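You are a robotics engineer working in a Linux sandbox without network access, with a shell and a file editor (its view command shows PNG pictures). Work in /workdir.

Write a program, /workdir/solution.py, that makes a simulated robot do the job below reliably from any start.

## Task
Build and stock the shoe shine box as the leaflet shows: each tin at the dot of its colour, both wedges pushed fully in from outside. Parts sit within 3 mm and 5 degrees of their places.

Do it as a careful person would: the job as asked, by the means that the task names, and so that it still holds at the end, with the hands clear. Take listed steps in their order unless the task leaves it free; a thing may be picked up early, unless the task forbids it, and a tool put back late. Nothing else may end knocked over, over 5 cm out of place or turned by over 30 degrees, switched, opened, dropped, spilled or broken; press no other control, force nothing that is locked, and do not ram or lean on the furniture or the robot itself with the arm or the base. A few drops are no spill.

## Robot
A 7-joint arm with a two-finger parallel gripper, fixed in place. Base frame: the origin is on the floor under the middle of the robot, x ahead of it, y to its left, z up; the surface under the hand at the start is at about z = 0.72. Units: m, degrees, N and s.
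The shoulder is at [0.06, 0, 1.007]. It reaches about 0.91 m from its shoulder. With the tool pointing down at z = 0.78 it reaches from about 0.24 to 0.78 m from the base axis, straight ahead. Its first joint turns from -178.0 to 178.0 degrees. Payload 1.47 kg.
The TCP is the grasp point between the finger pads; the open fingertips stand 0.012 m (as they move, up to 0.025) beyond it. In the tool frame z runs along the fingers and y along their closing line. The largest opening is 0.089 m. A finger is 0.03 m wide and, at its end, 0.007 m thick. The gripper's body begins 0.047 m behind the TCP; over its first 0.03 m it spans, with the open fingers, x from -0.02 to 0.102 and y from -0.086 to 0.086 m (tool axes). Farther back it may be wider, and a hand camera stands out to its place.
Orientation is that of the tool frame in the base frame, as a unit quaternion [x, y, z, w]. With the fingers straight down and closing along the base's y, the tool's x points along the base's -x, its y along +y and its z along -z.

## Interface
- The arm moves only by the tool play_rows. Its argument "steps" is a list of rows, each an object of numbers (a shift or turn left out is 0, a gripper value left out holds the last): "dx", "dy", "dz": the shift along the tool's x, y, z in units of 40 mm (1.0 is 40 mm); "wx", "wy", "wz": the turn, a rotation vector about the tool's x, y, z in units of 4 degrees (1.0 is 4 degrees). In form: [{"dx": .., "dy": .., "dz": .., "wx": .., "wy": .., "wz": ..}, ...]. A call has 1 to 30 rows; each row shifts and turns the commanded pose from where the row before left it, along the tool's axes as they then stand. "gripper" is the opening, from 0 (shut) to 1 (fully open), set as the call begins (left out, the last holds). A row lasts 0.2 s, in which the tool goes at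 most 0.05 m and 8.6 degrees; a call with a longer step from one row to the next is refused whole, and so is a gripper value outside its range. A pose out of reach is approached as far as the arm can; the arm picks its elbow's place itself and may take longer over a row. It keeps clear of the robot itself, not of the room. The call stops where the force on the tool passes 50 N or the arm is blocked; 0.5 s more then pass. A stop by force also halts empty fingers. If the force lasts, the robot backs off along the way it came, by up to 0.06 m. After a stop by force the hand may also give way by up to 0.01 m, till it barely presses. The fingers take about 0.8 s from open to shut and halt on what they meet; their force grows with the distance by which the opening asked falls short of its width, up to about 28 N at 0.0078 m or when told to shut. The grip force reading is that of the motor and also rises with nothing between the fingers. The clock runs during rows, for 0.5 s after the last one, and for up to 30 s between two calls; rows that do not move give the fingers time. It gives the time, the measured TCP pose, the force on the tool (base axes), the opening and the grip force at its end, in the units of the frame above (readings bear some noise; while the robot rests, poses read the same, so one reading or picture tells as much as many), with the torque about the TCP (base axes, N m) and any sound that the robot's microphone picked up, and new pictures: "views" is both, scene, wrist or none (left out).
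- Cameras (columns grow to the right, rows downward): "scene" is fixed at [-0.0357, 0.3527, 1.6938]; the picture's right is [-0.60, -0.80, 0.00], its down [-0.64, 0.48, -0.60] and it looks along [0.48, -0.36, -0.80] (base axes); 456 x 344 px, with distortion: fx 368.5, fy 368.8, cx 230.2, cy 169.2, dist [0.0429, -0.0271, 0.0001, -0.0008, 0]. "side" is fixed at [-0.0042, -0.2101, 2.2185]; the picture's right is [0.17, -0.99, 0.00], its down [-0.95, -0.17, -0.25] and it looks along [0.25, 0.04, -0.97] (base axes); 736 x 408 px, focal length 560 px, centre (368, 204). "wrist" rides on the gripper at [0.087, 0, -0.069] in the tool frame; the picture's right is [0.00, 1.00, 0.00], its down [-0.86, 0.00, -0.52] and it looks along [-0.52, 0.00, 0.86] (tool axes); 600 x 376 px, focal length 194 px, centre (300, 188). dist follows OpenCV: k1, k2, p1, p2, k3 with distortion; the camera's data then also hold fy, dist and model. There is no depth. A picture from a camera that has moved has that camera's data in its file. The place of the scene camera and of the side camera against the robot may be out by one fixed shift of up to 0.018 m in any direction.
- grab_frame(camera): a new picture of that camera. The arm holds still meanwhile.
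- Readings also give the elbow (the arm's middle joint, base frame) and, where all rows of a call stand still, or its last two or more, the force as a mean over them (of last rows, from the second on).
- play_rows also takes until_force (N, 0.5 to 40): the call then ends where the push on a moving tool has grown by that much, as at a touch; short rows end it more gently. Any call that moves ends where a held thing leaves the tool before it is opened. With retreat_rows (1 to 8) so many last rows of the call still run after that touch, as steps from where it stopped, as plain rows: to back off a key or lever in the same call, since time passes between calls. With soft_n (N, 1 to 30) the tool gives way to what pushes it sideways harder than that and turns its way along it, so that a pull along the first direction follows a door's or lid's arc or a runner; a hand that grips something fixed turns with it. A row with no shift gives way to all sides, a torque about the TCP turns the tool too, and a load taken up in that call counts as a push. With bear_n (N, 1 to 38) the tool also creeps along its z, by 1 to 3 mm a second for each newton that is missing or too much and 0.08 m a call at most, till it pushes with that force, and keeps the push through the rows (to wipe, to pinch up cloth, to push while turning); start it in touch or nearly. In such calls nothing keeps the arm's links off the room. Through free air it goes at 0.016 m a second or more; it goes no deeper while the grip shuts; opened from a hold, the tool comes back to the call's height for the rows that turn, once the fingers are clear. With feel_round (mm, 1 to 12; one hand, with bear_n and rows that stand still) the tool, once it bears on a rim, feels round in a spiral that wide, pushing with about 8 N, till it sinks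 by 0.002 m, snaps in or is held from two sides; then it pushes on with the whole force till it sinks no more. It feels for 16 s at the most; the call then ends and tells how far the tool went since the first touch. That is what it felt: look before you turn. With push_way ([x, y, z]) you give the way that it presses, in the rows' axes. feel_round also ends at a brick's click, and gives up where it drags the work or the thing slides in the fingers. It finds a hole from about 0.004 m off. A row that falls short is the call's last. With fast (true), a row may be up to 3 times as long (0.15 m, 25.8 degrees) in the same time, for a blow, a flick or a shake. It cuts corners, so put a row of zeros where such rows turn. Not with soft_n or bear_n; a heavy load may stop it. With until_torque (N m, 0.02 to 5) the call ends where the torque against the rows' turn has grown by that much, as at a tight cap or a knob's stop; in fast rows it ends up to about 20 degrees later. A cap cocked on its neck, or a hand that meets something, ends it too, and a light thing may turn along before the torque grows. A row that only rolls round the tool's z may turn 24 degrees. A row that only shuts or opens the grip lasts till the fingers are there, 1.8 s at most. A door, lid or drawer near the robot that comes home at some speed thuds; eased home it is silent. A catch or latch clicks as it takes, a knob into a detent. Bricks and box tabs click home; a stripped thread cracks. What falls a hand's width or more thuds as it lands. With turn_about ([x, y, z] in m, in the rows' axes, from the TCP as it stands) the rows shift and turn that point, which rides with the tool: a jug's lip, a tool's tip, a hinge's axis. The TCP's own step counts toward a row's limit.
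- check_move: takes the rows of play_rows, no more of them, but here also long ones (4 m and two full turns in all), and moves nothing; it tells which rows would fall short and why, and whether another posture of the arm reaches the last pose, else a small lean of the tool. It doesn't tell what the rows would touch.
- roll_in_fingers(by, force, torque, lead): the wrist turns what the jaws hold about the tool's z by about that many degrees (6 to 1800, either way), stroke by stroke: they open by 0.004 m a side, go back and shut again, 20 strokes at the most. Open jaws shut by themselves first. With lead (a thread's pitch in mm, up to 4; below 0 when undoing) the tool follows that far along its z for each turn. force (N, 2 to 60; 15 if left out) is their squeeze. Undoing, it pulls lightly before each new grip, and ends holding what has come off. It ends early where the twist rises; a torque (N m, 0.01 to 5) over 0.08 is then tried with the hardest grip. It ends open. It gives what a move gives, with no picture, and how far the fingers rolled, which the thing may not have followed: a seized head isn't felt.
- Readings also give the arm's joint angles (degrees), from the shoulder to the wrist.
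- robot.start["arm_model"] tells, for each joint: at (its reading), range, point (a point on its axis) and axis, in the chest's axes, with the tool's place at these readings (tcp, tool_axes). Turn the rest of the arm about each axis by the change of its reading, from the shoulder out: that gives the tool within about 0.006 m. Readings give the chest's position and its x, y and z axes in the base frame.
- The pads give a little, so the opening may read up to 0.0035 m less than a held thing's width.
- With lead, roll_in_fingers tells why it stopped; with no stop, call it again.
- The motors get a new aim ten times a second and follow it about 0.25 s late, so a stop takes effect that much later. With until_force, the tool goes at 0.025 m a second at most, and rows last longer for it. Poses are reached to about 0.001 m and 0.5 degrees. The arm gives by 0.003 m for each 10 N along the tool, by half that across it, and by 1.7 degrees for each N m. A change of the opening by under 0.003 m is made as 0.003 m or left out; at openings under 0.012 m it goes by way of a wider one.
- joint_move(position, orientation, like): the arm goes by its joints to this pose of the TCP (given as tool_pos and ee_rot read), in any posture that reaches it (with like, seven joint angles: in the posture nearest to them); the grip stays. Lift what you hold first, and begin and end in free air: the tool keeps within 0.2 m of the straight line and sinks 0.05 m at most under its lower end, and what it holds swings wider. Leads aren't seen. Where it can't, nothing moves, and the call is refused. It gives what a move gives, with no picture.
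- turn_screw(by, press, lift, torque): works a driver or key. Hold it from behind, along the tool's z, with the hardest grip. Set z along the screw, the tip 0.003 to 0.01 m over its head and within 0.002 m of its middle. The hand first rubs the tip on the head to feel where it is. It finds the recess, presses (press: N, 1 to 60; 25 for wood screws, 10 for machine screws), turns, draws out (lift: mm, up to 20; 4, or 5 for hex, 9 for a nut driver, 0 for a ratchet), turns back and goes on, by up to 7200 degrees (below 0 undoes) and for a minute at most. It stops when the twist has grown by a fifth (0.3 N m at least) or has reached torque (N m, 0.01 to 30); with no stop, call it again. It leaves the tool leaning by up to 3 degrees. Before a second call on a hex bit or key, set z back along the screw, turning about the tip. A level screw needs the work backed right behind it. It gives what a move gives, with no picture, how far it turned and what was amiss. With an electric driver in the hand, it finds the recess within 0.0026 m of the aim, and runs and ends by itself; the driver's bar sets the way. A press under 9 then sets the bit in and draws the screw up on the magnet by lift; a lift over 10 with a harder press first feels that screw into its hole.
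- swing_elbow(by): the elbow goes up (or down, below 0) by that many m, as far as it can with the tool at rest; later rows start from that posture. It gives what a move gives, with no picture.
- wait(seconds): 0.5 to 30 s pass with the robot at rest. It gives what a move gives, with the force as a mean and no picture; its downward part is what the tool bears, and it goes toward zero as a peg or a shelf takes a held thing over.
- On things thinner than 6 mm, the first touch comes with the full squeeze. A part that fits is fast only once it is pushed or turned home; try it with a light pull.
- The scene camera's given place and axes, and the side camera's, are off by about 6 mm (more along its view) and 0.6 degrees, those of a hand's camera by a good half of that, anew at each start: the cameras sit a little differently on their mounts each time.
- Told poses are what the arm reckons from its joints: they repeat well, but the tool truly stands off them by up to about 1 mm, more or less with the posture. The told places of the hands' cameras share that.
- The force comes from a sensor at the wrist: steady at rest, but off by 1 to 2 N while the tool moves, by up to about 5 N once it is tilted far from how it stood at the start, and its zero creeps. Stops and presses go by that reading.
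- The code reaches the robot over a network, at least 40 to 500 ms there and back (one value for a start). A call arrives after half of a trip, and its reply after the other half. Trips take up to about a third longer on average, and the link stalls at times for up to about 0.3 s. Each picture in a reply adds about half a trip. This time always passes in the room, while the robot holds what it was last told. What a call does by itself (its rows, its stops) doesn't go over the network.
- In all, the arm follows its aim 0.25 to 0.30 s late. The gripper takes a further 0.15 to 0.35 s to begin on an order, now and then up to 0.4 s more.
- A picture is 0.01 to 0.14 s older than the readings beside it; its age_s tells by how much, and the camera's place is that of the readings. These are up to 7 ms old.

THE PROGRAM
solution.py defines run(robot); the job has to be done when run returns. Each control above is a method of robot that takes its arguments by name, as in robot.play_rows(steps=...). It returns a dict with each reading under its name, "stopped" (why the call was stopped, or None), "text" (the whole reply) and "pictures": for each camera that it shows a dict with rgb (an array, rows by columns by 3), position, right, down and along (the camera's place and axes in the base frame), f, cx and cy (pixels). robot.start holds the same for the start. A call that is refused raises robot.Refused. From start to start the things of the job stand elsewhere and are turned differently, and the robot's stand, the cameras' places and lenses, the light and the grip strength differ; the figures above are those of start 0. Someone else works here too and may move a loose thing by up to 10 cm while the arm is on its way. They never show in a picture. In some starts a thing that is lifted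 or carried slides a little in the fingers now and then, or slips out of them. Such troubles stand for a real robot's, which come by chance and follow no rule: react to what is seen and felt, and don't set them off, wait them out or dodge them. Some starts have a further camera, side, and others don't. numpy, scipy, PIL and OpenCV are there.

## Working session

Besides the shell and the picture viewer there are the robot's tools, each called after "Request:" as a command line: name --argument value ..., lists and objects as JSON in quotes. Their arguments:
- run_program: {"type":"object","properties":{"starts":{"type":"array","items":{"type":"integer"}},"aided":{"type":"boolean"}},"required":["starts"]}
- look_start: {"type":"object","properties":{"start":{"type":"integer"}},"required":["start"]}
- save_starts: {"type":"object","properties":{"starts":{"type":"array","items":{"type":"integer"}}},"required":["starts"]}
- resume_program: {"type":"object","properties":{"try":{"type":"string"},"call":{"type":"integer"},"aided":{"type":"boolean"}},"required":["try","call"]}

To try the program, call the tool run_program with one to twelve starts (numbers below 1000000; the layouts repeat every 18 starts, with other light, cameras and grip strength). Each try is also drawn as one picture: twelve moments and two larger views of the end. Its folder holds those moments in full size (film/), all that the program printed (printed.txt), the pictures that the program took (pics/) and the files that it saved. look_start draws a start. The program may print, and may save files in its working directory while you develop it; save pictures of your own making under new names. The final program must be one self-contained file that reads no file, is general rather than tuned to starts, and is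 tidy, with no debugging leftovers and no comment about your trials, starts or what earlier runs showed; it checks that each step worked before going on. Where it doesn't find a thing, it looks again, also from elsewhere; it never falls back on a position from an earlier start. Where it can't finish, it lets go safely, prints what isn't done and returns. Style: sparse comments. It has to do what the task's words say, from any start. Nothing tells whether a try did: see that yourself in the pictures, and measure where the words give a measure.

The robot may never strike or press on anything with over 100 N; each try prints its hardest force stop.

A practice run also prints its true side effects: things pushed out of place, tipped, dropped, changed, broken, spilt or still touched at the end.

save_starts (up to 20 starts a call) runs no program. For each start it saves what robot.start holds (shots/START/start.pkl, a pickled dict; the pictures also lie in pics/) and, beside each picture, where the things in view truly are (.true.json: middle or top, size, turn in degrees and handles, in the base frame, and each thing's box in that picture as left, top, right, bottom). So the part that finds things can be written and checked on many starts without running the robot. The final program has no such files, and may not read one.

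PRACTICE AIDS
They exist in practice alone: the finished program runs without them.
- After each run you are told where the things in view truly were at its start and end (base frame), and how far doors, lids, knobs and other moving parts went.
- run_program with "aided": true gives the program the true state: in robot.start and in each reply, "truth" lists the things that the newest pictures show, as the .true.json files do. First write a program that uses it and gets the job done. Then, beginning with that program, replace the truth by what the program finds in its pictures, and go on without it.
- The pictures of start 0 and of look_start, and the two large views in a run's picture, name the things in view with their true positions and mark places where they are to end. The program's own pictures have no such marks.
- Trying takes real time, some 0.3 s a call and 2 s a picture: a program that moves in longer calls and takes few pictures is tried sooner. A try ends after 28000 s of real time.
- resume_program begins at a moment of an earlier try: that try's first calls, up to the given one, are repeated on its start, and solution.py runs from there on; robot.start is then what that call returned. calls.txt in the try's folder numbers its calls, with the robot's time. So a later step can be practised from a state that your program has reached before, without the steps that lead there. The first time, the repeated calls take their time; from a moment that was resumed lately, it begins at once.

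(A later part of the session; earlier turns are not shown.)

```bash
cd /workdir; cat src/a_geom.py src/b_shapes.py
```

```text
"""Builds and stocks the shoe shine box. Shapes are given in mm, everything else in m and degrees."""
import itertools
from functools import cached_property, lru_cache

import cv2
import numpy as np
from scipy import ndimage
from scipy.sparse.csgraph import dijkstra
from scipy.spatial import ConvexHull, KDTree
from scipy.spatial.transform import Rotation

import time  #D
np.set_printoptions(precision=2, suppress=True, linewidth=200)  #D
def log(*a): print(*a, flush=True)  #D
def show(T): return '(%s)' % ' '.join('%.1f' % v for v in np.r_[T[:3, 3] * 1e3, np.degrees(rotvec(T))])  #D
import pickle  #D
def dump(job, tag, part, T, view): pickle.dump((tag, part.name, T, view.told, job.opening, View.mount, View.pine, [(b.name, b.T) for b in job.standing(part)]), open('dump.pkl', 'ab'))  #D
MM = 1e-3
X, Y, Z = np.eye(3)
FILLET = [(1, 0), (0.87, 0.5), (0.5, 0.87), (0, 1)]


# ---------------------------------------------------------------- poses and shapes

def pose(position=(0, 0, 0), axes=np.eye(3)):
    T = np.eye(4)
    T[:3, :3], T[:3, 3] = axes, position
    return T


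def shift(x=0, y=0, z=0):
    return pose((x, y, z))


def turn(axis, degrees):
    return pose(axes=cv2.Rodrigues(np.radians(degrees) * np.asarray(axis, float))[0])


def twist(v):
    return pose(v[:3], cv2.Rodrigues(np.array(v[3:6], float))[0])


def inv(T):
    return pose(-T[:3, :3].T @ T[:3, 3], T[:3, :3].T)


def apply(T, points):
    return np.asarray(points) @ T[:3, :3].T + T[:3, 3]


def unit(v):
    return v / (np.linalg.norm(v, axis=-1, keepdims=True) + 1e-12)


def angle(a, b):
    return np.degrees(np.arccos(np.clip(unit(a) @ unit(b), -1, 1)))


def rotvec(T):
    return Rotation.from_matrix(T[:3, :3]).as_rotvec()


def apart(A, B, point):
    """How far two poses differ: the distance at a point of theirs, and the angle."""
    return np.linalg.norm(apply(A, point) - apply(B, point)), np.degrees(np.linalg.norm(rotvec(inv(A) @ B)))


def heading(v):
    return np.degrees(np.arctan2(v[1], v[0]))


def box(xs, ys, zs):
    return np.array(list(itertools.product(xs, ys, zs)), float)


def upright(outline, thickness):
    return np.array([(x, y, z) for x, z in outline for y in (-thickness / 2, thickness / 2)], float)


def slab(outline, zs):
    return np.array([(x, y, z) for x, y in outline for z in zs], float)


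def ring(radius, x=0, y=0, n=32):
    a = np.arange(n) * 2 * np.pi / n
    return np.c_[x + radius * np.cos(a), y + radius * np.sin(a)]


def lathe(profile, x=0, y=0, n=32):
    return np.vstack([slab(ring(r, x, y, n), [z]) for r, z in profile])


def rounded(length, width, radius):
    corner = ring(radius, n=16)[:5] + (length / 2 - radius, width / 2 - radius)
    return np.vstack([corner * s for s in itertools.product((1, -1), repeat=2)])


def pillow(length, width, radius, bottom, top, fillet):
    insets = fillet * (1 - np.array(FILLET))
    return np.vstack([slab(rounded(length - 2 * a, width - 2 * a, radius - a), (bottom + b, top - b)) for a, b in insets])


def mirrored(*pieces):
    return [p * (s, 1, 1) for p in pieces for s in (1, -1)]


def spread(a, b, spacing, least=1):
    n = max(least, int(round(np.linalg.norm(b - a) / spacing)))
    return a + (b - a) * ((np.arange(n) + 0.5) / n)[:, None]


class Shape:
    """A union of convex pieces, with sample points on its edges and on its skin."""

    def __init__(self, pieces, colours=None, marks=(), spacing=3.0, grain=6.0, blurred=()):
        self.pieces = [np.asarray(p, float) * MM for p in pieces]
        hulls = [ConvexHull(p) for p in self.pieces]
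        self.planes = [np.unique(h.equations.round(6), axis=0) for h in hulls]
        self.corners = np.vstack([p[h.vertices] for p, h in zip(self.pieces, hulls)])
        self.bounds = np.array([self.corners.min(0), self.corners.max(0)])
        self.centre = self.bounds.mean(0)
        self.radius = np.linalg.norm(self.corners - self.centre, axis=1).max()
        colours = colours or [""] * len(hulls)
        edges = [self.creases(h, spacing * MM)[:0 if i in blurred else None] for i, h in enumerate(hulls)]
        for outline in marks:
            outline = np.asarray(outline, float) * MM
            facing = unit(np.cross(outline[1] - outline[0], outline[2] - outline[1]))
            edges.append([np.r_[p, unit(b - a), facing, facing, 1]
                          for a, b in zip(outline, np.roll(outline, 1, 0)) for p in spread(a, b, spacing * MM)])
        self.edge_colour = np.repeat(colours + colours[:1] * len(marks), [len(e) for e in edges])
        edges = np.vstack(edges)
        self.edge, self.tangent, self.side_a, self.side_b = np.split(edges[:, :12], 4, axis=1)
        self.sharp = edges[:, 12] > 0
        skin = [self.faces(h, grain * MM) for h in hulls]
        self.skin, self.normal = np.split(np.vstack(skin), 2, axis=1)
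        self.colour = np.repeat(colours, [len(s) for s in skin])
        self.probes = np.vstack([self.corners, self.skin, self.edge[self.sharp][::2]])

    def distance(self, points):
        return np.min([(points @ p[:, :3].T + p[:, 3]).max(1) for p in self.planes], axis=0)

    def rim(self, eye):
        """Which edge points lie on the outline, as seen from the eye."""
        rays = eye - self.edge
        return ((rays * self.side_a).sum(1) > 0) != ((rays * self.side_b).sum(1) > 0)

    def creases(self, hull, spacing):
        rows = []
        for i, (face, neighbours) in enumerate(zip(hull.simplices, hull.neighbors)):
            for k, j in enumerate(neighbours):
                na, nb = hull.equations[[i, j], :3]
                if j > i and na @ nb < 0.9999:
                    a, b = hull.points[np.delete(face, k)]
                    inward = unit(na * (na @ nb) - nb), unit(nb * (na @ nb) - na)
                    rows += [np.r_[p, unit(b - a), na, nb, na @ nb < 0.8, inward[0], inward[1]]
                             for p in spread(a, b, spacing)]
        rows = np.array(rows)
        exposed = [self.distance(rows[:, :3] + 3e-4 * rows[:, t:t + 3] + 1e-4 * rows[:, n:n + 3]) > 0
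                   for t, n in ((13, 6), (16, 9))]
        return rows[exposed[0] & exposed[1], :13]

    def faces(self, hull, grain):
        corners = hull.points[hull.simplices]
        area = np.linalg.norm(np.cross(corners[:, 1] - corners[:, 0], corners[:, 2] - corners[:, 0]), axis=1) / 2
        k = np.arange(max(6, int(area.sum() / grain ** 2))) + 0.5
        face = np.searchsorted(np.cumsum(area), k / len(k) * area.sum())
        a, b = np.sqrt(k * 0.7549 % 1)[:, None], (k * 0.5698 % 1)[:, None]
        points = corners[face, 0] * (1 - a) + corners[face, 1] * a * (1 - b) + corners[face, 2] * a * b
        normals = hull.equations[face, :3]
        return np.c_[points, normals][self.distance(points + 1e-4 * normals) > 0]

    def hides(self, eye, points, slack):
        """Which points lie behind this shape, grown by slack, as seen from the eye."""
        rays = points - eye
        length = np.linalg.norm(rays, axis=1)
        near = np.linalg.norm(np.cross(rays, self.centre - eye), axis=1) < (self.radius + abs(slack)) * length
        hidden = np.zeros(len(points), bool)
        if near.any():
            for planes in self.planes:
                rate = rays[near] @ planes[:, :3].T
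                reach = (slack - planes[:, 3] - planes[:, :3] @ eye) / np.where(rate == 0, 1e-12, rate)
                enter = np.where(rate < 0, reach, 0).max(1)
                leave = np.where(rate >= 0, reach, np.inf).min(1)
                hidden[near] |= (enter < leave) & (enter < 1 - (1.5 * MM + max(slack, 0)) / length[near])
        return hidden


class Body:
    def __init__(self, name, shape, T=None):
        self.name, self.shape, self.T = name, shape, T

    @property
    def centre(self):
        return apply(self.T, self.shape.centre)

    @property
    def bottom(self):
        return apply(self.T, self.shape.corners)[:, 2].min()

    def hides(self, eye, points, slack):
        back = inv(self.T)
        return self.shape.hides(apply(back, eye), apply(back, points), slack)

    def gap(self, other, limit):
        """The distance to another body, up to the limit; below zero where they overlap."""
        if np.linalg.norm(self.centre - other.centre) < self.shape.radius + other.shape.radius + limit:
            for a, b in ((self, other), (other, self)):
                local = apply(inv(a.T) @ b.T, b.shape.probes)
                low, high = a.shape.bounds
                local = local[((local > low - abs(limit)) & (local < high + abs(limit))).all(1)]
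                if len(local):
                    limit = min(limit, a.shape.distance(local).min())
        return limit


# ---------------------------------------------------------------- the kit

TIN_SLOTS = [(33, y) for y in (104, 67, 30, -7)]
POCKETS = {"black": (-34, 72), "beige": (-34, -36)}
BOTTLE_HOLES = [(36, -55), (36, -102)]
DAUBER_HOLE = (-30, -109)
SPAN, DEPTH, DOT_X = 138, 14, 1
TABLE_HEIGHT = 0.72


def frame_of(x, y, length, width):
    return [(x + i * length / 2, y + j * width / 2) for i, j in ((1, 1), (-1, 1), (-1, -1), (1, -1))]


CUTOUTS = ([frame_of(x, y, 49.7, 19.4) for x, y in TIN_SLOTS]
           + [frame_of(x, y, 33.6, 97.5) for x, y in POCKETS.values()]
           + [frame_of(0, y, 80.7, 12.6) for y in (SPAN, -SPAN)]
           + [ring(15.5, x, y, 24) for x, y in BOTTLE_HOLES] + [ring(5.4, *DAUBER_HOLE, 12)])
PLATE = Shape([box((-86, 86), (-156, 156), (-22, 0))], ["pine"], [slab(c, [0]) for c in CUTOUTS], 5, 12)
TIN = lathe([(25.8 + 2 * i, s * (7 + 2 * j)) for s in (1, -1) for i, j in FILLET], n=40)[:, [0, 2, 1]]
LABEL = [slab(ring(r, n=24), [-9])[:, [0, 2, 1]] for r in (20.9, 23)]
TINS = {c: Shape([TIN], [c], LABEL, 4, 5) for c in ("black", "brown", "red", "blue")}
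DAUBER = Shape([lathe([(5, 0), (5, 69)], n=16), lathe([(9, 69), (11, 71), (11, 82.5)], n=24),
                lathe([(10, 82.5), (11, 96)], n=16)], ["pine", "pine", "black"], grain=4, blurred=[2])
BOTTLE = Shape([lathe([(14, 0), (15, 1), (15, 56), (13, 59), (7, 62.5)]), lathe([(8.9, 62.5), (8.9, 78)])],
               ["white", "green"], grain=5)
BRUSHES = {c: Shape([pillow(97.6, 33, 7, 19, 35, 3), box((-46, 46), (-13.5, 13.5), (0, 19))], [c, ""], blurred=[1])
           for c in ("black", "beige", "red")}
PANEL = Shape([box((-40, 40), (-5.9, 5.9), (0, 14)), box((-84, 84), (-6, 6), (14, 48)),
               box((-67.6, 67.6), (-6, 6), (48, 70)), *mirrored(box((76.4, 84), (-6, 6), (48, 70))),
               upright([(-50, 70), (50, 70), (26, 118), (-26, 118)], 12), box((-15, 15), (-6, 6), (118, 129.6)),
               *mirrored(box((5.6, 15), (-6, 6), (129.6, 141))),
               upright([(-15, 141), (15, 141), (15, 151), (12, 155), (-12, 155), (-15, 151)], 12)],
              ["pine"] * 10, spacing=4, grain=8)
SLAT = Shape([upright([(-158, 12), (158, 12), (158, 34), (154, 38), (-154, 38), (-158, 34)], 8),
              box((-131.5, 131.5), (-4, 4), (0, 12)), *mirrored(box((144.5, 158), (-4, 4), (0, 12)))],
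             ["walnut"] * 4, spacing=4, grain=8)
BAR = Shape([box((-131.4, 131.4), (-25, 25), (0, 12)),
             *mirrored(box((131.4, 144.6), (15.4, 25), (0, 12)), box((131.4, 144.6), (-25, -15.4), (0, 12)),
                       slab([(144.6, s * 25) for s in (1, -1)] + [p for p in rounded(330, 50, 6) if p[0] > 0], (0, 12)),
                       lathe([(4, 12), (4, 19.5), (2.7, 22)], x=40, n=12))], ["pine"] * 9, spacing=4, grain=9)
WEDGE = Shape([box((-20.7, -7.3), (-6.7, 6.7), (0, 19.7)),
               np.vstack([box([-7.3], (-5, 5), (0, 8.9)), box([15], (-5, 5), (0, 8.3)), box([21], (-3, 3), (0, 5))])],
              ["walnut"] * 2, spacing=2, grain=3)
HEEL = [(-70, 8), (-67.3, 16), (-60, 21.8), (-20, 21.8)]
SOLE = [(-20, 21.8), (25, 27.8), (55, 22.5), (67.5, 10), (70, 3)]
FOOTREST = Shape([slab([(x, s * y) for x, y in half for s in (1, -1)], (0, 19.5)) for half in (HEEL, SOLE)]
                 + [box((-30.5, -23), (-19.5, 19.5), (19.5, 25.5))], ["walnut", "walnut", "black"],
                 [slab(frame_of(x, 0, 4.2, 36), [20]) for x in np.arange(8) * 9 - 6.2])
BOWL = Shape([lathe([(52, 0), (64, 14), (70, 50)])], ["blue"], spacing=6, grain=10)
BOWL.edge_colour[:] = ""


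def block(xs, ys, zs):
    return Shape([box(xs, ys, zs)], spacing=1000, grain=1000)


# These are placed from the middle of the plate's top.
MAT = block((-178, 182), (-455, 455), (-31, -22))
TABLE = block((-600, 900), (-1000, 1000), (-200, -31))
LEAFLETS = Shape([upright([(235, -31), (380, 255), (600, 255), (600, -31)], 1400)], spacing=1000, grain=1000)
UNSEEN = block((-250, 300), (-750, 600), (-31, 140))
STRAYS = block((-250, 300), (-750, 600), (-31, 55))
CORNER_STOPS = block((-94, 94), (-164, 164), (-22, -14))
FOREARM = Shape([lathe([(45, -260), (68, -60), (68, 20), (45, 50)], n=10)], spacing=25, grain=25)
COLUMN = Shape([lathe([(85, 700), (85, 1100)], 60, n=12), box((-150, 190), (-130, 130), (600, 755))], spacing=40, grain=50)


def finger_reach(opening):
    return np.sqrt(0.055 ** 2 - (opening / 2 - 0.009) ** 2) - 0.030


def hand_shape(opening):
    return hand_at(int(round(opening / MM)))


@lru_cache(None)
def hand_at(opening):
    h, tip = opening / 2, finger_reach(opening * MM) / MM
    lean = np.arcsin((h - 9) / 55) + 0.33
    knuckle = np.vstack([ring(7, 35 + 51 * np.sin(lean), 51 * np.cos(lean) - 91, 8), [(h + 16, tip - 42), (46, -93), (h + 8, tip - 60)]])
    finger = [box((-15.5, 15.5), (h, h + 6.5), (tip - 38, tip)), box((-11, 11), (h + 3, h + 13), (tip - 42, tip - 11)),
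              np.vstack([box((-16, 16), (h + 1, h + 18), [tip - 41]), box((-14, 14), (h + 4, h + 24), [tip - 62])]),
              slab(knuckle, (-8, 8))[:, [2, 0, 1]]]
    housing = [np.vstack([box((-20, 24), (-50, 50), [-47]), box((-36, 36), (-50, 50), [-135])]),
               box((-56, -25), (-17, 17), (-119, -81)), lathe([(53, -150), (53, -172), (45, -290)], n=10)]
    camera = [upright([(71, -77), (94, -62), (109, -85), (86, -100)], 44), np.vstack([box([30], (-8, 8), (-128, -115)), box([80], (-8, 8), (-100, -85))])]
    shape = Shape([f * (1, s, 1) for f in finger for s in (1, -1)] + housing + camera, spacing=6, grain=12)
    shape.planes = shape.planes[:-2]
    return shape


class Kind:
    """What parts of one sort have in common.

    rests: the ways it can lie, as (turn, yaw after which it looks the same, height of its support, odds).
    steady: the rests in which it may be put down. pinches: (point, closing axis, width) in mm.
    spins: the turns that leave it the same. cradle: the holder that it comes in.
    """

    def __init__(self, shape, rests, steady=(), pinches=(), spins=(0,), spin_axis=Z, cradle=None):
        self.shape, self.steady, self.pinches, self.cradle = shape, steady, pinches, cradle
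        self.rests = [(self.resting(turned, lift * MM), period, odds) for turned, period, lift, odds in rests]
        self.spin_axis, self.spins = spin_axis, np.array([turn(spin_axis, a) for a in spins])

    def resting(self, turned, lift):
        centre = apply(turned, self.shape.centre)
        return shift(-centre[0], -centre[1], lift - apply(turned, self.shape.corners)[:, 2].min()) @ turned

    @cached_property
    def grips(self):
        """Tool poses in the part's frame, with their widths and costs."""
        grips = []
        for rank, (point, axis, width) in enumerate(self.pinches):
            swings = [180] if axis is self.spin_axis and len(self.spins) > 2 else range(0, 360, 15)
            for y, swing, depth, aside in itertools.product((axis, -axis), swings, (14, 9, 5, 1.5), (0, 6, -6, 12, -12)):
                z = apply(turn(axis, swing), np.roll(axis, 1))
                x = np.cross(y, z)
                tip = (point + depth * z + aside * x) * MM
                cost = 0.3 * rank + ((14 - depth) / 9) ** 2 + (aside / 12) ** 2
                grips.append((pose(tip - finger_reach(width * MM) * z, np.c_[x, y, z]), width * MM, cost))
        return tuple(map(np.array, zip(*grips)))

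    @lru_cache(None)
    def admits(self, grip):
        """Whether the hand can come up to that grip and touch the part with its pads alone."""
        tool, width, part = self.grips[0][grip], self.grips[1][grip], Body("part", self.shape, AS_IS)
        return all(Body("hand", hand_shape(width + wider), tool @ shift(z=-back)).gap(part, need) >= need
                   for wider, back, need in ((2 * MM, 0, 0.2 * MM), (PLAY, 0, 2 * MM), (PLAY, 0.015, 2 * MM), (PLAY, 0.03, 2 * MM)))


AS_IS, ROUND, ALL_ROUND = np.eye(4), 1, range(0, 360, 15)
PLAY = 0.009
TIN_KINDS = {c: Kind(shape, [(AS_IS, 360, 0, 1), (turn(X, -90), ROUND, 0, 0.9), (turn(X, 90), ROUND, 0, 0.9)], (1, 2),
                     [((0, 0, 14), Y, 18), ((0, 0, 0), X, 56)], ALL_ROUND, Y, block((-28, 28), (-16, 16), (-28, -19)))
             for c, shape in TINS.items()}
BRUSH_KINDS = {c: Kind(shape, [(AS_IS, 180, 0, 1), (turn(X, 86), 360, 0, 0.9), (turn(Y, 90), 360, 0, 0.8),
                               (turn(X, 180), 180, 0, 0.6)], (0, 2, 1),
                       [((0, 0, 27), Y, 33), ((25, 0, 27), Y, 33), ((20, 0, 17.5), Z, 35)], (0, 180))
               for c, shape in BRUSHES.items()}
DAUBER_KIND = Kind(DAUBER, [(AS_IS, ROUND, 0, 1), (turn(Y, 85), 360, 0, 0.9)], (1,), [((0, 0, 78), Y, 22)], ALL_ROUND,
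                   cradle=Shape([lathe([(11, 0), (11, 14)], n=8)], spacing=10))
BOTTLE_KIND = Kind(BOTTLE, [(AS_IS, ROUND, 0, 1), (turn(Y, 90), 360, 0, 1), (turn(Y, 58), 360, 0, 0.9)], (0, 1),
                   [((0, 0, 47), Y, 30), ((0, 0, 34), Y, 30)], ALL_ROUND)
PANEL_KIND = Kind(PANEL, [(AS_IS, 180, 0, 1), (turn(X, 90), 360, 0, 0.9)], (0, 1),
                  [((0, 0, 143), Y, 12), ((0, 0, 140), X, 30)], (0, 180), cradle=block((-48, 48), (-14, 14), (0, 11)))
SLAT_KIND = Kind(SLAT, [(AS_IS, 180, 0, 1), (turn(X, 90), 360, 0, 0.9)], (0,), [((x, 0, 30), Y, 8) for x in (0, 56)], (0, 180),
                 cradle=Shape(mirrored(box((85, 105), (-12, 12), (0, 12))), spacing=10))
BAR_KIND = Kind(BAR, [(AS_IS, 180, 8, 1), (AS_IS, 180, 0, 1)], (1,), [((0, 0, 7), Y, 50)], (0, 180))
WEDGE_KIND = Kind(WEDGE, [(AS_IS, 360, 0, 1), (turn(X, 90), 360, 0, 0.95), (turn(X, -90), 360, 0, 0.95),
                          (turn(Y, -90), 360, 0, 0.85)], (0, 3, 1, 2), [((-14, 0, 12), Y, 14), ((-14, 0, 9.85), Z, 20)])
FOOTREST_KIND = Kind(FOOTREST, [(AS_IS, 360, 0, 1)], (0,), [((-36, 0, 12), Y, 43.6)])
BOWL_KIND = Kind(BOWL, [(AS_IS, ROUND, 0, 1)])


class Part(Body):
    """T is None while its place is not known."""

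    def __init__(self, name, kind):
        super().__init__(name, kind.shape)
        self.kind, self.seated, self.last_place = kind, False, None

    def lose(self):
        self.last_place, self.T = self.centre, None
```

```bash
cd /workdir; cat src/c_see.py src/d_arm.py
```

```text
# ---------------------------------------------------------------- seeing

CAMERA = pose((0.0865, 0, -0.0701), np.array([(0, 1, 0), (-0.8558, 0, -0.5173), (-0.5173, 0, 0.8558)]).T)


class View:
    """A picture from the hand's camera. The mount's error is shared by all views."""
    mount = np.eye(4)
    pine = np.array([0.68, 0.41, 0.16], np.float32)

    def __init__(self, picture, opening):
        self.told = pose(picture["position"], unit(np.array([picture[k] for k in ("right", "down", "along")])).T)
        self.f, self.middle = picture["f"], np.array([picture["cx"], picture["cy"]]) - 0.5
        self.rgb = np.asarray(picture["rgb"])
        self.linear = (self.rgb.astype(np.float32) / 255) ** 2.2
        self.hand = Body("hand", hand_shape(opening), self.told @ inv(CAMERA))

    @property
    def T(self):
        return self.told @ View.mount

    @property
    def eye(self):
        return self.T[:3, 3]

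    def project(self, points, T=None):
        local = apply(inv(self.T if T is None else T), points)
        return self.middle + self.f * local[..., :2] / np.maximum(local[..., 2:], 1e-3)

    def sample(self, image, pixels):
        pixels = np.asarray(pixels, np.float32)
        return cv2.remap(image, pixels[..., 0], pixels[..., 1], cv2.INTER_LINEAR, borderMode=cv2.BORDER_REPLICATE)

    def shows(self, points, others=(), hand_slack=2 * MM):
        pixels = self.project(points)
        shown = ((pixels > 3) & (pixels < np.array(self.rgb.shape[1::-1]) - 4)).all(1)
        for body, slack in [(self.hand, hand_slack)] + [(b, 0.5 * MM) for b in others]:
            if shown.any():
                shown[shown] = ~body.hides(self.eye, points[shown], slack)
        return shown

    def outline(self, shape, T, others=()):
        """Which of the shape's edge points are in view, with their pixels and the outward normals there."""
        eye = apply(inv(T), self.eye)
        rays = unit(eye - shape.edge)
        a, b = (rays * shape.side_a).sum(1), (rays * shape.side_b).sum(1)
        index = np.flatnonzero(shape.rim(eye) | (shape.sharp & (a > 0.15) & (b > 0.15)))
        index = index[~shape.hides(eye, shape.edge[index], -0.2 * MM)]
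        index = index[self.shows(apply(T, shape.edge[index]), others)]
        pixels, ahead, outside = (self.project(apply(T, shape.edge[index] + MM * d))
                                  for d in (0, shape.tangent[index], (shape.side_a + shape.side_b)[index]))
        normals = unit(ahead - pixels)[:, ::-1] * (1, -1)
        return index, pixels, normals * np.sign(((outside - pixels) * normals).sum(1, keepdims=True))

    def find_edges(self, pixels, normals, colours, two_sided, reach):
        """For each pixel, the likeliest edge along its normal that has the colour inside, and its weight."""
        steps = np.arange(-reach - 3, reach + 3.1, 0.5)
        line = pixels[:, None] + steps[:, None] * normals[:, None]
        along = (normals[:, ::-1] * (1, -1))[:, None]
        profile = sum(self.sample(self.linear, line + k * along) for k in (-1, 0, 1)) / 3
        alike = np.ones(profile.shape[:2])
        for colour in set(colours) - {""}:
            alike[colours == colour] = np.minimum(1, 0.15 + 3 * likeness(profile[colours == colour], colour))
        alike = np.maximum(alike[:, :-9], alike[:, 9:] * two_sided[:, None])[:, 1:-1]
        inner, outer, steps = profile[:, 3:-6], profile[:, 6:-3], steps[3:-6] + 0.75
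        slope = np.linalg.norm(outer - inner, axis=2)
        contrast = np.linalg.norm((outer - inner) / (outer + inner + 0.012), axis=2)[:, 1:-1]
        peak = (slope[:, 1:-1] >= slope[:, :-2]) & (slope[:, 1:-1] > slope[:, 2:])
        weight = peak * alike * np.clip((contrast - 0.04) / 0.15, 0, 1)
        k, row = (weight * np.minimum(contrast, 0.3) ** 0.5 * np.exp(-(steps[1:-1] / reach) ** 2)).argmax(1), np.arange(len(pixels))
        before, top, after = slope[row, k], slope[row, k + 1], slope[row, k + 2]
        offset = steps[k + 1] + 0.25 * np.clip((after - before) / (2 * top - before - after + 1e-9), -1, 1)
        return pixels + offset[:, None] * normals, weight[row, k]

    def match(self, shape, T, others, reach):
        index, pixels, normals = self.outline(shape, T, others)
        if not len(index):
            return index, pixels, normals, np.zeros(0)
        flat = (shape.side_a[index] == shape.side_b[index]).all(1)
        pixels, weight = self.find_edges(pixels, normals, shape.edge_colour[index], flat, reach)
        return index, pixels, normals, weight


def fit(shape, T, views, loose, others=(), reaches=(6, 4, 2.5, 2), axes=np.eye(3)):
    """Moves the shape till its edges lie on those of the pictures.

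    loose says how far it may be off: mm along, and degrees about, the given axes; six more values free the mount.
    The outline may swell or shrink a little, as blur makes it.
    Returns the pose and the share of its edges that were found, balanced over their directions.
    """
    frame = pose(apply(T, shape.centre), axes)
    local, mount = inv(frame) @ T, View.mount
    scale = np.array(loose) * np.resize([MM] * 3 + [np.radians(1)] * 3, len(loose))
    x, prior = np.zeros(len(loose) + 1), np.eye(len(loose) + 1)

    def placed(x):
        if len(loose) > 6:
            View.mount = mount @ twist((x[:-1] * scale)[6:])
        return frame @ twist(x[:-1] * scale) @ local

    def errors(x):
        T = placed(x)
        return 0.4 * x[-1] * rim + np.concatenate([((view.project(apply(T, shape.edge[index])) - pixels) * normals).sum(1)
                                                   for view, (index, pixels, normals, _) in zip(views, found)])

    for reach in reaches:
        found = [view.match(shape, placed(x), others, reach) for view in views]
        if sum(len(m[0]) for m in found) < 8:
            return T, 0.0
        rim = np.concatenate([shape.rim(apply(inv(placed(x)), view.eye))[m[0]] for view, m in zip(views, found)])
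        weight, error = np.concatenate([m[3] for m in found]), errors(x)
        slopes = np.stack([(errors(x + 1e-3 * e) - error) / 1e-3 for e in prior], axis=1)
        step = 0 * x
        for width in np.geomspace(reach, reach / 5, 6):
            w = weight / (1 + ((error + slopes @ step) / width) ** 2) ** 2 / max(1, width)
            step = -np.linalg.solve(slopes.T @ (w[:, None] * slopes) + prior, slopes.T @ (w * error) + x)
        x = x + step
    good, T = weight * np.exp(-(errors(x) / 0.9) ** 2), placed(x)
    across = np.vstack([unit(np.cross(shape.tangent[m[0]], shape.edge[m[0]] - apply(inv(T), view.eye))) ** 2
                        for view, m in zip(views, found)])
    return T, float(np.prod((good @ across + 3 * good.mean()) / (across.sum(0) + 3)) ** (1 / 3))


# Hues and the span of brightness, as logarithms against the plate's pine.
TONES = {"pine": (0.05, -0.08, -1.7, 0.8), "beige": (-0.1, 0.25, -1.0, 0.9), "walnut": (0.18, 0.12, -3.6, -1.2),
         "black": (-0.33, 0.65, -5.0, -2.0), "white": (-0.42, 0.65, -1.0, 1.5), "brown": (0.45, -0.1, -2.8, -0.8),
         "red": (1.8, 0.45, -2.8, -0.3), "blue": (-0.95, 1.9, -2.6, 0.0), "green": (-1.9, -0.25, -2.6, -0.3)}


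def likeness(linear, colour):
    r, g, b = np.moveaxis(np.log(linear / View.pine + 0.01), -1, 0)
    red, blue, darkest, lightest = TONES[colour]
    level = (r + g + b) / 3
    off = (((r - g - red) / (0.17 + 0.3 * abs(red))) ** 2 + ((b - g - blue) / (0.27 + 0.15 * abs(blue))) ** 2
           + ((level - np.clip(level, darkest, lightest)) / 0.4) ** 2)
    return np.exp(-off / 2)


def colour_fit(shape, T, views, others=()):
    """How well the pictures show the shape's colours where its skin would be."""
    found = {c: [] for c in set(shape.colour) - {""}}
    for view in views:
        eye = apply(inv(T), view.eye)
        index = np.flatnonzero((unit(eye - shape.skin) * shape.normal).sum(1) > 0.3)
        index = index[~shape.hides(eye, shape.skin[index], -0.2 * MM)]
        index = index[view.shows(apply(T, shape.skin[index]), others)]
        for colour in found:
            points = apply(T, shape.skin[index[shape.colour[index] == colour]])
            if len(points):
                found[colour] += list(likeness(view.sample(view.linear, view.project(points)[None])[0], colour))
    means = [np.mean(f) for f in found.values() if f] or [0]
    return float(np.prod(means) ** (1 / len(means)))


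def best_views(shape, T, views, others, count):
    centre = apply(T, shape.centre)
    points = apply(T, shape.skin[::max(1, len(shape.skin) // 40)])
    views = sorted(views, key=lambda v: np.linalg.norm(v.eye - centre))
    merits = [v.shows(points, others).mean() ** 2 / (0.1 + np.linalg.norm(v.eye - centre)) ** 2 for v in views]
    return [views[i] for i in np.argsort(merits)[::-1][:count] if merits[i] > 0.2 * max(merits)]


class Scan:
    """Views laid onto slices at given heights over the ground. What has that height lines up in all of them."""
    PITCH, LAYER, BINS = 2.5 * MM, 4 * MM, 12

    def __init__(self, views, frame, xs, ys, ground):
        self.views, self.frame, self.layers = views, frame, {}
        x, y = np.meshgrid(np.arange(*xs, self.PITCH), np.arange(*ys, self.PITCH), indexing="ij")
        self.grid = np.dstack([x, y, ground(x, y)])
        self.local = [np.float32(np.moveaxis(apply(inv(v.T) @ frame, self.grid), -1, 0)).copy() for v in views]
        self.free = [self.past_hand(v) for v in views]

    @staticmethod
    def past_hand(view):
        rows, columns = view.rgb.shape[:2]
        pixels = np.dstack(np.meshgrid(np.arange(2, columns, 4), np.arange(2, rows, 4))).reshape(-1, 2)
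        points = apply(view.T, 0.3 * np.c_[(pixels - view.middle) / view.f, np.ones(len(pixels))])
        free = view.shows(points, hand_slack=4 * MM).reshape(-1, len(range(2, columns, 4)))
        return cv2.resize(np.float32(free), (columns, rows))

    def make_layer(self, height):
        field, colour, total = 0, 0, 10
        for view, local, free in zip(self.views, self.local, self.free):
            x, y, z = local + np.float32(height * view.T[2, :3, None, None])
            pixels = [float(m) + float(view.f) * p / np.maximum(z, 1e-3) for m, p in zip(view.middle, (x, y))]
            weight = cv2.remap(free, *pixels, cv2.INTER_LINEAR) / (0.03 + x * x + y * y + z * z) ** 3
            tone = np.log(cv2.remap(view.linear, *pixels, cv2.INTER_LINEAR, borderMode=cv2.BORDER_REPLICATE) + 0.012)
            gy, gx = (cv2.Sobel(tone, -1, *d, scale=0.25) for d in ((1, 0), (0, 1)))
            cos, sin = (cv2.transform(p, np.ones((1, 3))) for p in (gy * gy - gx * gx, -2 * gx * gy))
            field = field + np.stack([cos, sin]) * (weight / (cv2.magnitude(cos, sin) + 0.15))
            colour, total = colour + tone * weight[..., None], total + weight
        layer = {"colour": np.maximum(np.exp(colour / total[..., None]) - 0.012, 0)}
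        for i, a in enumerate(2 * np.pi * np.arange(self.BINS) / self.BINS):
            edges = np.maximum(field[0] * float(np.cos(a)) + field[1] * float(np.sin(a)), 0) / total
            layer[i] = cv2.blur(cv2.dilate(edges, np.ones((2, 2))), (2, 2), anchor=(0, 0)) + 0.001
        return layer

    def map_of(self, height, key):
        """The strength of edges of one direction, or the likeness to a colour, at that height."""
        k = round(height / self.LAYER)
        if k not in self.layers:
            self.layers[k] = self.make_layer(k * self.LAYER)
        if key not in self.layers[k]:
            self.layers[k][key] = likeness(self.layers[k]["colour"], key)
        return self.layers[k][key]

    def gathered(self, points, maps):
        """For every place, the mean of the maps at the points' offsets from it."""
        total = np.zeros(self.grid.shape[:2], np.float32)
        rows, columns = total.shape
        for (i, j), values in zip(np.round(points[:, :2] / self.PITCH).astype(int).tolist(), maps):
            if abs(i) < rows and abs(j) < columns:
                total[max(0, -i):rows - max(0, i), max(0, -j):columns - max(0, j)] += \
                    values[max(0, i):rows + min(0, i), max(0, j):columns + min(0, j)]
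        return total / max(1, len(points))

    def vacant(self, bodies):
        mask = np.ones(self.grid.shape[:2], np.float32)
        for body in bodies:
            cells = (apply(inv(self.frame) @ body.T, body.shape.corners) - self.grid[0, 0])[:, 1::-1] / self.PITCH
            cv2.fillConvexPoly(mask, cv2.convexHull(np.int32(np.round(cells))), 0)
        return mask

    def candidates(self, shape, rest, period, count, taken=()):
        """The likeliest poses of the shape, lying as rest says and turned about the vertical."""
        eye = apply(inv(rest), (0.001, 0.001, 5))
        a, b = shape.side_a @ unit(eye), shape.side_b @ unit(eye)
        rim = ((a > 0) != (b > 0)) | (shape.sharp & (a > 0.1) & (b > 0.1))
        rim = np.flatnonzero(rim & (np.abs(shape.tangent @ rest[2, :3]) < 0.65) & ~shape.hides(eye, shape.edge, -0.2 * MM))
        top = (shape.normal @ rest[2, :3] > 0.6) & (shape.colour != "") & ~shape.hides(eye, shape.skin, -0.2 * MM)
        lengthwise = np.abs(shape.tangent[rim] @ rest[0, :3]) > np.abs(shape.tangent[rim] @ rest[1, :3])
        along, across, top = (i[np.linspace(0, len(i) - 1, min(n, len(i))).astype(int)]
                              for i, n in ((rim[lengthwise], 40), (rim[~lengthwise], 40), (np.flatnonzero(top), 16)))
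        reach = np.linalg.norm(apply(rest, shape.corners)[:, :2], axis=1).max()
        vacant = self.vacant(taken)
        best, best_yaw = np.zeros((2, *vacant.shape), np.float32)
        for yaw in np.linspace(0, period, int(np.radians(period) * reach / 0.007) + 1, endpoint=False):
            T = turn(Z, yaw) @ rest
            skin = apply(T, shape.skin[top])
            score = 0.15 + self.gathered(skin, [self.map_of(p[2], c) for p, c in zip(skin, shape.colour[top])])
            score *= self.gathered(skin, [vacant] * len(skin)) ** 3
            for group in (along, across):
                points = apply(T, shape.edge[group])
                bins = np.round(heading(T[:3, :3] @ shape.tangent[group].T) / 180 * self.BINS).astype(int) % self.BINS
                score *= np.sqrt(self.gathered(points, [self.map_of(p[2], i) for p, i in zip(points, bins.tolist())]))
            best_yaw[score > best] = yaw
            best = np.maximum(best, score)
        peaks = np.argwhere((best == ndimage.maximum_filter(best, 7)) & (best > 0.1))
        peaks = sorted(map(tuple, peaks), key=lambda p: -best[p])[:count]
        return [(best[p], self.frame @ pose(self.grid[p]) @ turn(Z, best_yaw[p]) @ rest) for p in peaks]


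# ---------------------------------------------------------------- the arm

SHOULDER = np.array([0.06, 0, 1.007])
JOINT_POINTS = SHOULDER + MM * np.array([(0, 0, 0), (0, 0, 0), (0, 0, 293), (52.5, 0, 293), (-25, 0, 635.5),
                                         (-25, 0, 635.5), (-101, 0, 732.5)])
STRETCHED = pose(SHOULDER + (-0.101, 0, 0.8823), np.diag([-1, -1, 1]))
JOINT_LIMITS = np.array([(-165, 165), (-100, 105), (-1, 1), (40, 172), (-150, 150), (14, 135), (-165, 165)])
FULL_OPENING = 0.089


class Trouble(Exception):
    """A step did not go as planned."""


class Blocked(Trouble):
    """A step can't be done while things stand as they do."""


def tool_at(joints):
    T = np.eye(4)
    for point, axis, q in zip(JOINT_POINTS, (Z, Y, Z, Y, Z, Y, Z), joints):
        T = T @ pose(point) @ turn(axis, q) @ pose(-point)
    return T @ STRETCHED


def forearm_at(tool, joints):
    T = tool @ inv(STRETCHED)
    for i, axis in ((6, Z), (5, Y)):
        T = T @ pose(JOINT_POINTS[i]) @ turn(axis, -joints[i]) @ pose(-JOINT_POINTS[i])
    return Body("forearm", FOREARM, T @ pose(JOINT_POINTS[5]))


def postures(tools):
    """Joint angles with the elbow straight up for each tool pose; NaN where there are none."""
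    tools = np.reshape(tools, (-1, 4, 4))
    tcp, x, z = tools[:, :3, 3] - SHOULDER, tools[:, :3, 0], tools[:, :3, 2]
    upper, fore = np.hypot(0.0525, 0.293), np.hypot(0.0775, 0.3425)
    upper_lean, fore_lean = np.arctan2(0.0525, 0.293), np.arctan2(-0.0775, 0.3425)
    forearm = unit((tcp - 0.2468 * z) * (1, 1, 0))
    for _ in range(14):
        y6 = unit(np.cross(forearm, z))
        x6 = np.cross(y6, z)
        wrist = tcp + 0.076 * x6 - 0.2468 * z
        out = unit(wrist * (1, 1, 0))
        cosine = ((wrist ** 2).sum(1) - upper ** 2 - fore ** 2) / (2 * upper * fore)
        bend = np.arccos(np.clip(cosine, -1, 1))
        q2 = (np.arctan2((wrist * out).sum(1), wrist[:, 2]) - upper_lean
              - np.arctan2(fore * np.sin(bend), upper + fore * np.cos(bend)))
        q4 = bend + upper_lean - fore_lean
        before, forearm = forearm, np.sin(q2 + q4)[:, None] * out + np.cos(q2 + q4)[:, None] * Z

    def between(a, b, axis):
        return np.arctan2((np.cross(a, b) * axis).sum(1), (a * b).sum(1))

    joints = np.degrees(np.c_[np.arctan2(out[:, 1], out[:, 0]), q2, 0 * q2, q4, between(np.cross(Z, out), y6, forearm),
                              between(forearm, z, y6), between(-x6, x, z)])
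    valid = ((joints > JOINT_LIMITS[:, 0]) & (joints < JOINT_LIMITS[:, 1])).all(1)
    joints[~valid | (np.linalg.norm(before - forearm, axis=1) > 0.003)] = np.nan
    return joints


class Arm:
    """Wraps the robot's controls. aim is the commanded pose, hold the held part's pose in the tool's frame."""

    def __init__(self, robot):
        self.robot = robot
        self.read(robot.start)
        self.aim = self.tool
        self.held, self.hold, self.width = None, None, None

    def read(self, reply):
        self.tool = pose(reply["tool_pos"], Rotation.from_quat(reply["ee_rot"]).as_matrix())
        self.joints, self.opening = np.array(reply["joint angles"], float), reply["opening"]
        self.force, self.stopped = np.array(reply["force"], float), reply["stopped"]
        self.reply = reply  #D

    def slide(self, goal, step=0.015, **options):
        """Goes straight to the goal. Returns whether it got there without a stop."""
        start, way, spin = self.aim, goal[:3, 3] - self.aim[:3, 3], rotvec(inv(self.aim) @ goal)
        n = int(max(np.linalg.norm(way) / step, np.degrees(np.linalg.norm(spin)) / 4)) + 1
        rows = []
        for i in range(n):
            axes = (start @ twist(np.r_[0, 0, 0, spin * i / n]))[:3, :3]
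            values = np.r_[way @ axes / 0.04, np.degrees(spin) / 4] / n
            rows.append(dict(zip(("dx", "dy", "dz", "wx", "wy", "wz"), values.tolist())))
        for i in range(0, n, 30):
            self.read(self.robot.play_rows(steps=rows[i:i + 30], **options))
            if self.stopped:
                break
        done = min(1, (self.tool - start)[:3, 3] @ way / (way @ way + 1e-9)) if self.stopped else 1
        self.aim = pose(done * way) @ start @ twist(np.r_[0, 0, 0, spin * max(0, done)])
        self.check()
        return not self.stopped

    def swing(self, joints):
        goal = tool_at(joints)
        try:
            self.read(self.robot.joint_move(position=goal[:3, 3].tolist(), like=joints.tolist(),
                                            orientation=Rotation.from_matrix(goal[:3, :3]).as_quat().tolist()))
        except self.robot.Refused as refusal:
            raise Trouble(f"a move was refused: {refusal}")
        self.aim = self.tool if self.stopped else goal
        self.check()
        if self.stopped:
            raise Trouble(f"a move was {self.stopped}")

    def grip(self, opening):
        self.read(self.robot.play_rows(steps=[{}], gripper=float(np.clip(opening / FULL_OPENING, 0, 1))))

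    def look(self):
        return View(self.robot.grab_frame(camera="wrist")["pictures"]["wrist"], self.opening)

    def check(self):
        if self.held and self.opening < self.width - 0.005:
            part, self.held = self.held, None
            part.T = self.tool @ self.hold
            part.lose()
            raise Trouble(f"the {part.name} slipped out of the fingers")
```

```bash
cd /workdir; cat src/e_move.py src/f_scene.py
```

```text
DOWN = pose(axes=np.diag([1, -1, -1]))
ROOM = 0.02


def outward(point):
    return unit((point - SHOULDER) * (1, 1, 0))


class Mover(Arm):
    """Moves the hand, and what it holds, clear of the bodies that it knows. Sideways it moves only over the floor."""

    def __init__(self, robot):
        super().__init__(robot)
        self.fixtures, self.parts = [Body("column", COLUMN, np.eye(4))], []
        self.floor = Body("floor", block((-1000, 1000), (-1000, 1000), (0, 170)), shift(z=TABLE_HEIGHT))

    def standing(self, *apart_from):
        return [b for b in self.parts if b.T is not None and b is not self.held and b not in apart_from]

    def load(self, tool):
        return [Body("load", self.held.shape, tool @ self.hold)] if self.held else []

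    def room(self, joints, limit):
        """The free distance around the hand, its load and the forearm, up to the limit."""
        tool = tool_at(joints)
        movers = [Body("hand", hand_shape(self.opening), tool), forearm_at(tool, joints)] + self.load(tool)
        for a, b in itertools.product(movers, self.standing() + self.fixtures + [self.floor]):
            limit = a.gap(b, limit)
        return limit

    def over(self, tool):
        """The lowest pose above this one from which the hand is free to move off."""
        tools = [shift(z=rise) @ tool for rise in np.arange(0, 0.3, 0.01)]
        for higher, joints in zip(tools, postures(tools)):
            if not np.isnan(joints[0]):
                tool = higher
                if self.room(joints, ROOM) >= ROOM:
                    break
        return tool

    def clear_way(self, stops, room=0.025):
        """Whether the way through these postures keeps its distance, as far as its two ends allow."""
        way = []
        for a, b in zip(stops, stops[1:]):
            way += list(np.linspace(a, b, int(np.radians(np.abs(b - a)) @ (0.6, 0.5, 0.3, 0.4, 0.2, 0.3, 0.15) / 0.025) + 2))
        ends = [(tool_at(q)[:3, 3], self.room(q, room)) for q in (way[0], way[-1])]
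        for joints in way[len(way) // 2::4] + way:
            place = tool_at(joints)[:3, 3]
            need = min([room] + [free - 2 * MM + 0.1 * np.linalg.norm(place - end) for end, free in ends])
            if self.room(joints, need) < need:
                return False
        return True

    @staticmethod
    def raised(tool, height):
        inward = -outward(tool[:3, 3])
        steps = sorted(np.arange(-0.1, 0.3, 0.02), key=abs)
        joints = postures([pose(s * inward + max(0, height - tool[2, 3]) * Z) @ tool for s in steps])
        return [q for q in joints if not np.isnan(q[0])][:1]

    def route(self, goal):
        end = postures(goal)[0]
        if np.isnan(end[0]):
            raise Trouble("the pose is out of reach")
        if self.clear_way([self.joints, end]):
            return [end]
        for rise in (0.03, 0.07, 0.12, 0.18, 0.25, 0.32):
            height = max(self.tool[2, 3], goal[2, 3]) + rise
            first, second = self.raised(self.tool, height), self.raised(goal, height)
            for by_way_of in (first, second, first + second):
                if self.clear_way([self.joints] + by_way_of + [end]):
                    return by_way_of + [end]
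        raise Trouble("there is no free way")

    def travel(self, goal):
        for stop in self.route(goal):
            for joints in np.linspace(self.joints, stop, int(abs(stop[0] - self.joints[0]) / 55) + 2)[1:]:
                self.swing(joints)

    def rise(self):
        self.slide(self.over(self.aim))

    def creep(self, goal):
        if not self.slide(goal, until_force=6):
            raise Trouble("the hand met something on its way")

    def vantages(self, target, distance, yaw):
        """Tool poses that show the target, best first. At yaw, the camera's side of the hand is to point."""
        out = outward(target)
        sight = CAMERA[:3, 3] + distance * unit(np.array([-0.25, 0, 1]))
        choices = itertools.product((0, 20, -20, 45, -45, 75, -75, 110, -110, 180), (0, 12, -12, 24, 36, 48), (0, 0.05, 0.1))
        choices = sorted(choices, key=lambda c: abs(c[0]) / 2 + abs(c[1]) + 400 * c[2])
        tools = np.array([pose(target) @ turn(np.cross(out, Z), lean) @ turn(Z, yaw + aside) @ DOWN @ pose(-sight - back * Z)
                          for aside, lean, back in choices])
        return (T for T, q in zip(tools, postures(tools)) if not np.isnan(q[0]) and self.room(q, ROOM) >= ROOM)

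    def look_at(self, target, distance, yaws):
        """Views of the target from those of these sides that the hand can get to."""
        views = []
        for yaw in yaws:
            for tool in itertools.islice(self.vantages(target, distance, yaw), 1):
                self.travel(tool)
                views.append(self.look())
        return views


# ---------------------------------------------------------------- finding things

class Bench(Mover):
    """Keeps track of what lies where. frame is at the middle of the plate's top, with its x away from the robot."""
    REGION = (-0.24, 0.23), (-0.68, 0.52)
    SURE, LIKELY = 0.5, 0.38

    def __init__(self, robot):
        super().__init__(robot)
        self.plate, self.frame = Part("base plate", Kind(PLATE, [])), shift(z=TABLE_HEIGHT - TABLE.bounds[1, 2])
        self.plate.seated, self.cradles = True, []

    def ground(self, x, y):
        """The height of the plate, the mat or the table, against the plate's top."""
        low, high = MAT.bounds
        inside = np.minimum(np.minimum(x - low[0], high[0] - x), high[1] - np.abs(y))
        off_plate = (np.abs(x) > PLATE.bounds[1, 0]) | (np.abs(y) > PLATE.bounds[1, 1])
        return off_plate * (low[2] + (high[2] - low[2]) * np.clip(0.5 + inside / 0.03, 0, 1))

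    def hiding(self, body):
        return self.standing(body) + self.cradles + (self.load(self.tool) if body is not self.held else [])

    def judge(self, body, T, views, loose, reaches=(6, 4, 2.5, 2), axes=None):
        """Fits the body near T. Returns how well the pictures then bear it out, and its pose."""
        others = self.hiding(body)
        views = best_views(body.shape, T, views, others, 4)
        T, quality = fit(body.shape, T, views, loose, others, reaches, self.frame[:3, :3] if axes is None else axes)
        return quality * min(1, colour_fit(body.shape, T, views, others) / 0.33), T

    def search(self, part, scan, rests):
        taken = [b for b in self.standing(part) if b is not self.plate]
        found = [(score * odds, T, odds) for rest, period, odds in rests
                 for score, T in scan.candidates(part.shape, rest, period, 6, taken)]
        found = [(*self.judge(part, T, scan.views, (6, 6, 4, 5, 5, 6)), odds)
                 for _, T, odds in sorted(found, key=lambda c: -c[0])[:8]]
        for _, T, odds in sorted(found, key=lambda c: -c[0] * c[2])[:2]:
            back = pose(apply(T, part.shape.centre))
            found.append((*self.judge(part, back @ turn(Z, 180) @ inv(back) @ T, scan.views, (4, 4, 3, 4, 4, 4)), odds))
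        for merit, T, odds in sorted(found, key=lambda c: -c[0] * c[2]):
            body = Body(part.name, part.shape, T)
            if all(body.gap(b, 0) > -4 * MM and np.linalg.norm(body.centre - b.centre) > 0.012 for b in self.standing(part)):
                return merit * odds, T
        return 0, None

    def find(self, part, scan, least):
        merit, T = self.search(part, scan, part.kind.rests[:1])
        if merit < self.SURE + 0.2 and part.kind.rests[1:]:
            merit, T = max((merit, T), self.search(part, scan, part.kind.rests[1:]), key=lambda c: c[0])
        part.T = T if merit > least else None
        part.merit = merit  #D
        return part.T is not None

    def spot_plate(self, views):
        scan = Scan(views, self.frame, (0, 0.85), (-0.7, 0.7), lambda x, y: 0 * x)
        found = [self.judge(self.plate, T @ turn(Z, yaw), views, (15, 15, 10, 1, 1, 4), (8, 5, 3, 2))
                 for _, T in scan.candidates(PLATE, AS_IS, 360, 4) for yaw in (0, 180)]
        log('plate', [round(f[0], 2) for f in found])  #D
        return max(found + [(0, None)], key=lambda c: c[0])

    def find_plate(self):
        bearing, views = heading(outward(self.tool[:3, 3])), []
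        for aside in (0, 35, -35, 70, -70):
            self.travel(pose(SHOULDER) @ turn(Z, bearing + aside) @ shift(0.42, 0, 0.08) @ turn(Y, -15) @ DOWN)
            views.append(self.look())
            merit, T = self.spot_plate(views)
            if merit > self.SURE:
                return self.settle(T, UNSEEN)
        raise Trouble("the base plate was not found")

    def settle(self, T, floor):
        """Takes T as the plate's pose, and puts the furniture around it."""
        self.plate.T = T
        self.frame = pose(T[:3, 3]) @ turn(Z, heading(T[:3, 0] * np.sign(T[:3, 0] @ outward(T[:3, 3]))))
        self.floor = Body("floor", floor, self.frame)
        self.fixtures[1:] = [Body("furniture", shape, self.frame) for shape in (MAT, TABLE, LEAFLETS, CORNER_STOPS)]

    def calibrate(self):
        """Fits the plate and the camera's mount together, and fixes the plate's height by touching it."""
        views = self.look_at(self.plate.T[:3, 3], 0.26, heading(self.frame[:3, 0]) + np.array([-110, -40, 40, 110]))
        T, _ = fit(PLATE, self.plate.T, views, (10, 10, 5, 1, 1, 3), reaches=(12, 8, 5))
        top = apply(T, PLATE.skin[PLATE.normal[:, 2] > 0.9])
        View.pine = np.median(np.vstack([v.sample(v.linear, v.project(top[v.shows(top)])[None])[0] for v in views]), axis=0)
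        T, _ = fit(PLATE, T, views, (5, 5, 5, 0.3, 0.3, 2, 4, 4, 4, 0.4, 0.4, 0.4), reaches=(6, 4, 2.5, 2, 2))
        spot = pose(apply(T, (0.07, 0.015, 0))) @ turn(Z, heading(outward(T[:3, 3]))) @ DOWN @ shift(z=-finger_reach(0))
        self.grip(0)
        self.travel(self.over(spot))
        above = self.aim
        self.slide(shift(z=0.03) @ spot)
        touched = not self.slide(shift(z=-0.008) @ spot, 0.003, until_force=3)
        lower = spot[2, 3] - self.tool[2, 3]
        self.slide(above)
        self.grip(FULL_OPENING)
        if touched and abs(lower) < 0.006:
            T, _ = fit(PLATE, shift(z=-lower) @ T, views, (5, 5, 0.01, 0.1, 0.1, 2, 4, 4, 4, 0.4, 0.4, 0.4), reaches=(4, 2.5, 2, 2))
        log('calibrated', touched, lower * 1e3, show(T), show(View.mount))  #D
        self.settle(T, UNSEEN)
        return views

    def sweep(self):
        """Looks over the whole bench."""
        spots = [(0.11, 0.33), (-0.05, 0.33), (-0.05, 0.12), (0.11, 0.12), (0.11, -0.12), (-0.05, -0.12),
                 (-0.05, -0.32), (0.11, -0.32), (0.11, -0.5), (-0.05, -0.5)]
        return [view for x, y in spots for view in self.look_at(apply(self.frame, (x, y, -0.02)), 0.28, [heading(self.frame[:3, 0])])]

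    def survey(self, parts):
        self.find_plate()
        views = self.calibrate()
        dots = self.read_dots(views)
        scan = Scan(views + self.sweep(), self.frame, *self.REGION, self.ground)
        self.parts = [self.plate] + parts
        for part in parts:
            if self.find(part, scan, self.LIKELY) and part.kind.cradle and angle(part.T[:3, 2], Z) < 10:
                self.cradles.append(Body("cradle", part.kind.cradle, part.T))
        log('found', [(p.name, round(p.merit, 2)) for p in parts], dots)  #D
        if all(part.T is not None for part in parts if part.kind is PANEL_KIND):
            self.settle(self.plate.T, STRAYS)
        return dots

    def read_dots(self, views):
        """The colours of the dots beside the tin slots."""
        seen = []
        for _, y in TIN_SLOTS:
            dot = apply(self.plate.T, MM * slab(ring(2, DOT_X, y, 8), [0]))
            seen.append(np.median(np.vstack([v.sample(v.linear, v.project(dot)[None])[0][v.shows(dot)] for v in views]), axis=0))
        log('dots', np.array([[likeness(s, c) for c in TINS] for s in seen]))  #D
        return max(itertools.permutations(TINS), key=lambda order: sum(np.log(likeness(s, c) + 1e-6) for s, c in zip(seen, order)))

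    def recheck(self, views, near, within):
        """Loses the loose parts around a place that these views no longer bear out."""
        for part in self.standing():
            skin = apply(part.T, part.shape.skin[::5])
            if not part.seated and np.linalg.norm(part.centre - near) < within:
                clear = [view for view in views if view.shows(skin, self.hiding(part)).mean() > 0.8]
                if clear:
                    merit, T = self.judge(part, part.T, clear, (2, 2, 1, 1, 1, 2))
                    if merit < self.LIKELY / 2 or apart(T, part.T, part.shape.centre)[0] > 0.005:
                        log('recheck loses', part.name, merit)  #D
                        part.lose()

    def look_for(self, part):
        """Looks around the part's last place, then over the whole bench; other lost parts are sought too."""
        views, yaws = [], heading(self.frame[:3, 0]) + np.array([-70, 0, 70])
        if part.last_place is not None:
            x, y, _ = apply(inv(self.frame), part.last_place)
            near = apply(self.frame, (x, y, 0))
            views = self.look_at(near, 0.25, yaws)
            self.recheck(views, near, 0.2)
            self.find_lost(Scan(views, self.frame, (x - 0.2, x + 0.2), (y - 0.2, y + 0.2), self.ground), self.SURE)
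        if part.T is None:
            self.find_lost(Scan(views + self.sweep(), self.frame, *self.REGION, self.ground), self.LIKELY)
        if part.T is None:
            raise Trouble(f"the {part.name} was not found")

    def find_lost(self, scan, least):
        for part in self.parts:
            if part.T is None:
                self.find(part, scan, least)
                log('sought', part.name, part.merit, part.T is not None and show(inv(self.frame) @ part.T))  #D
```

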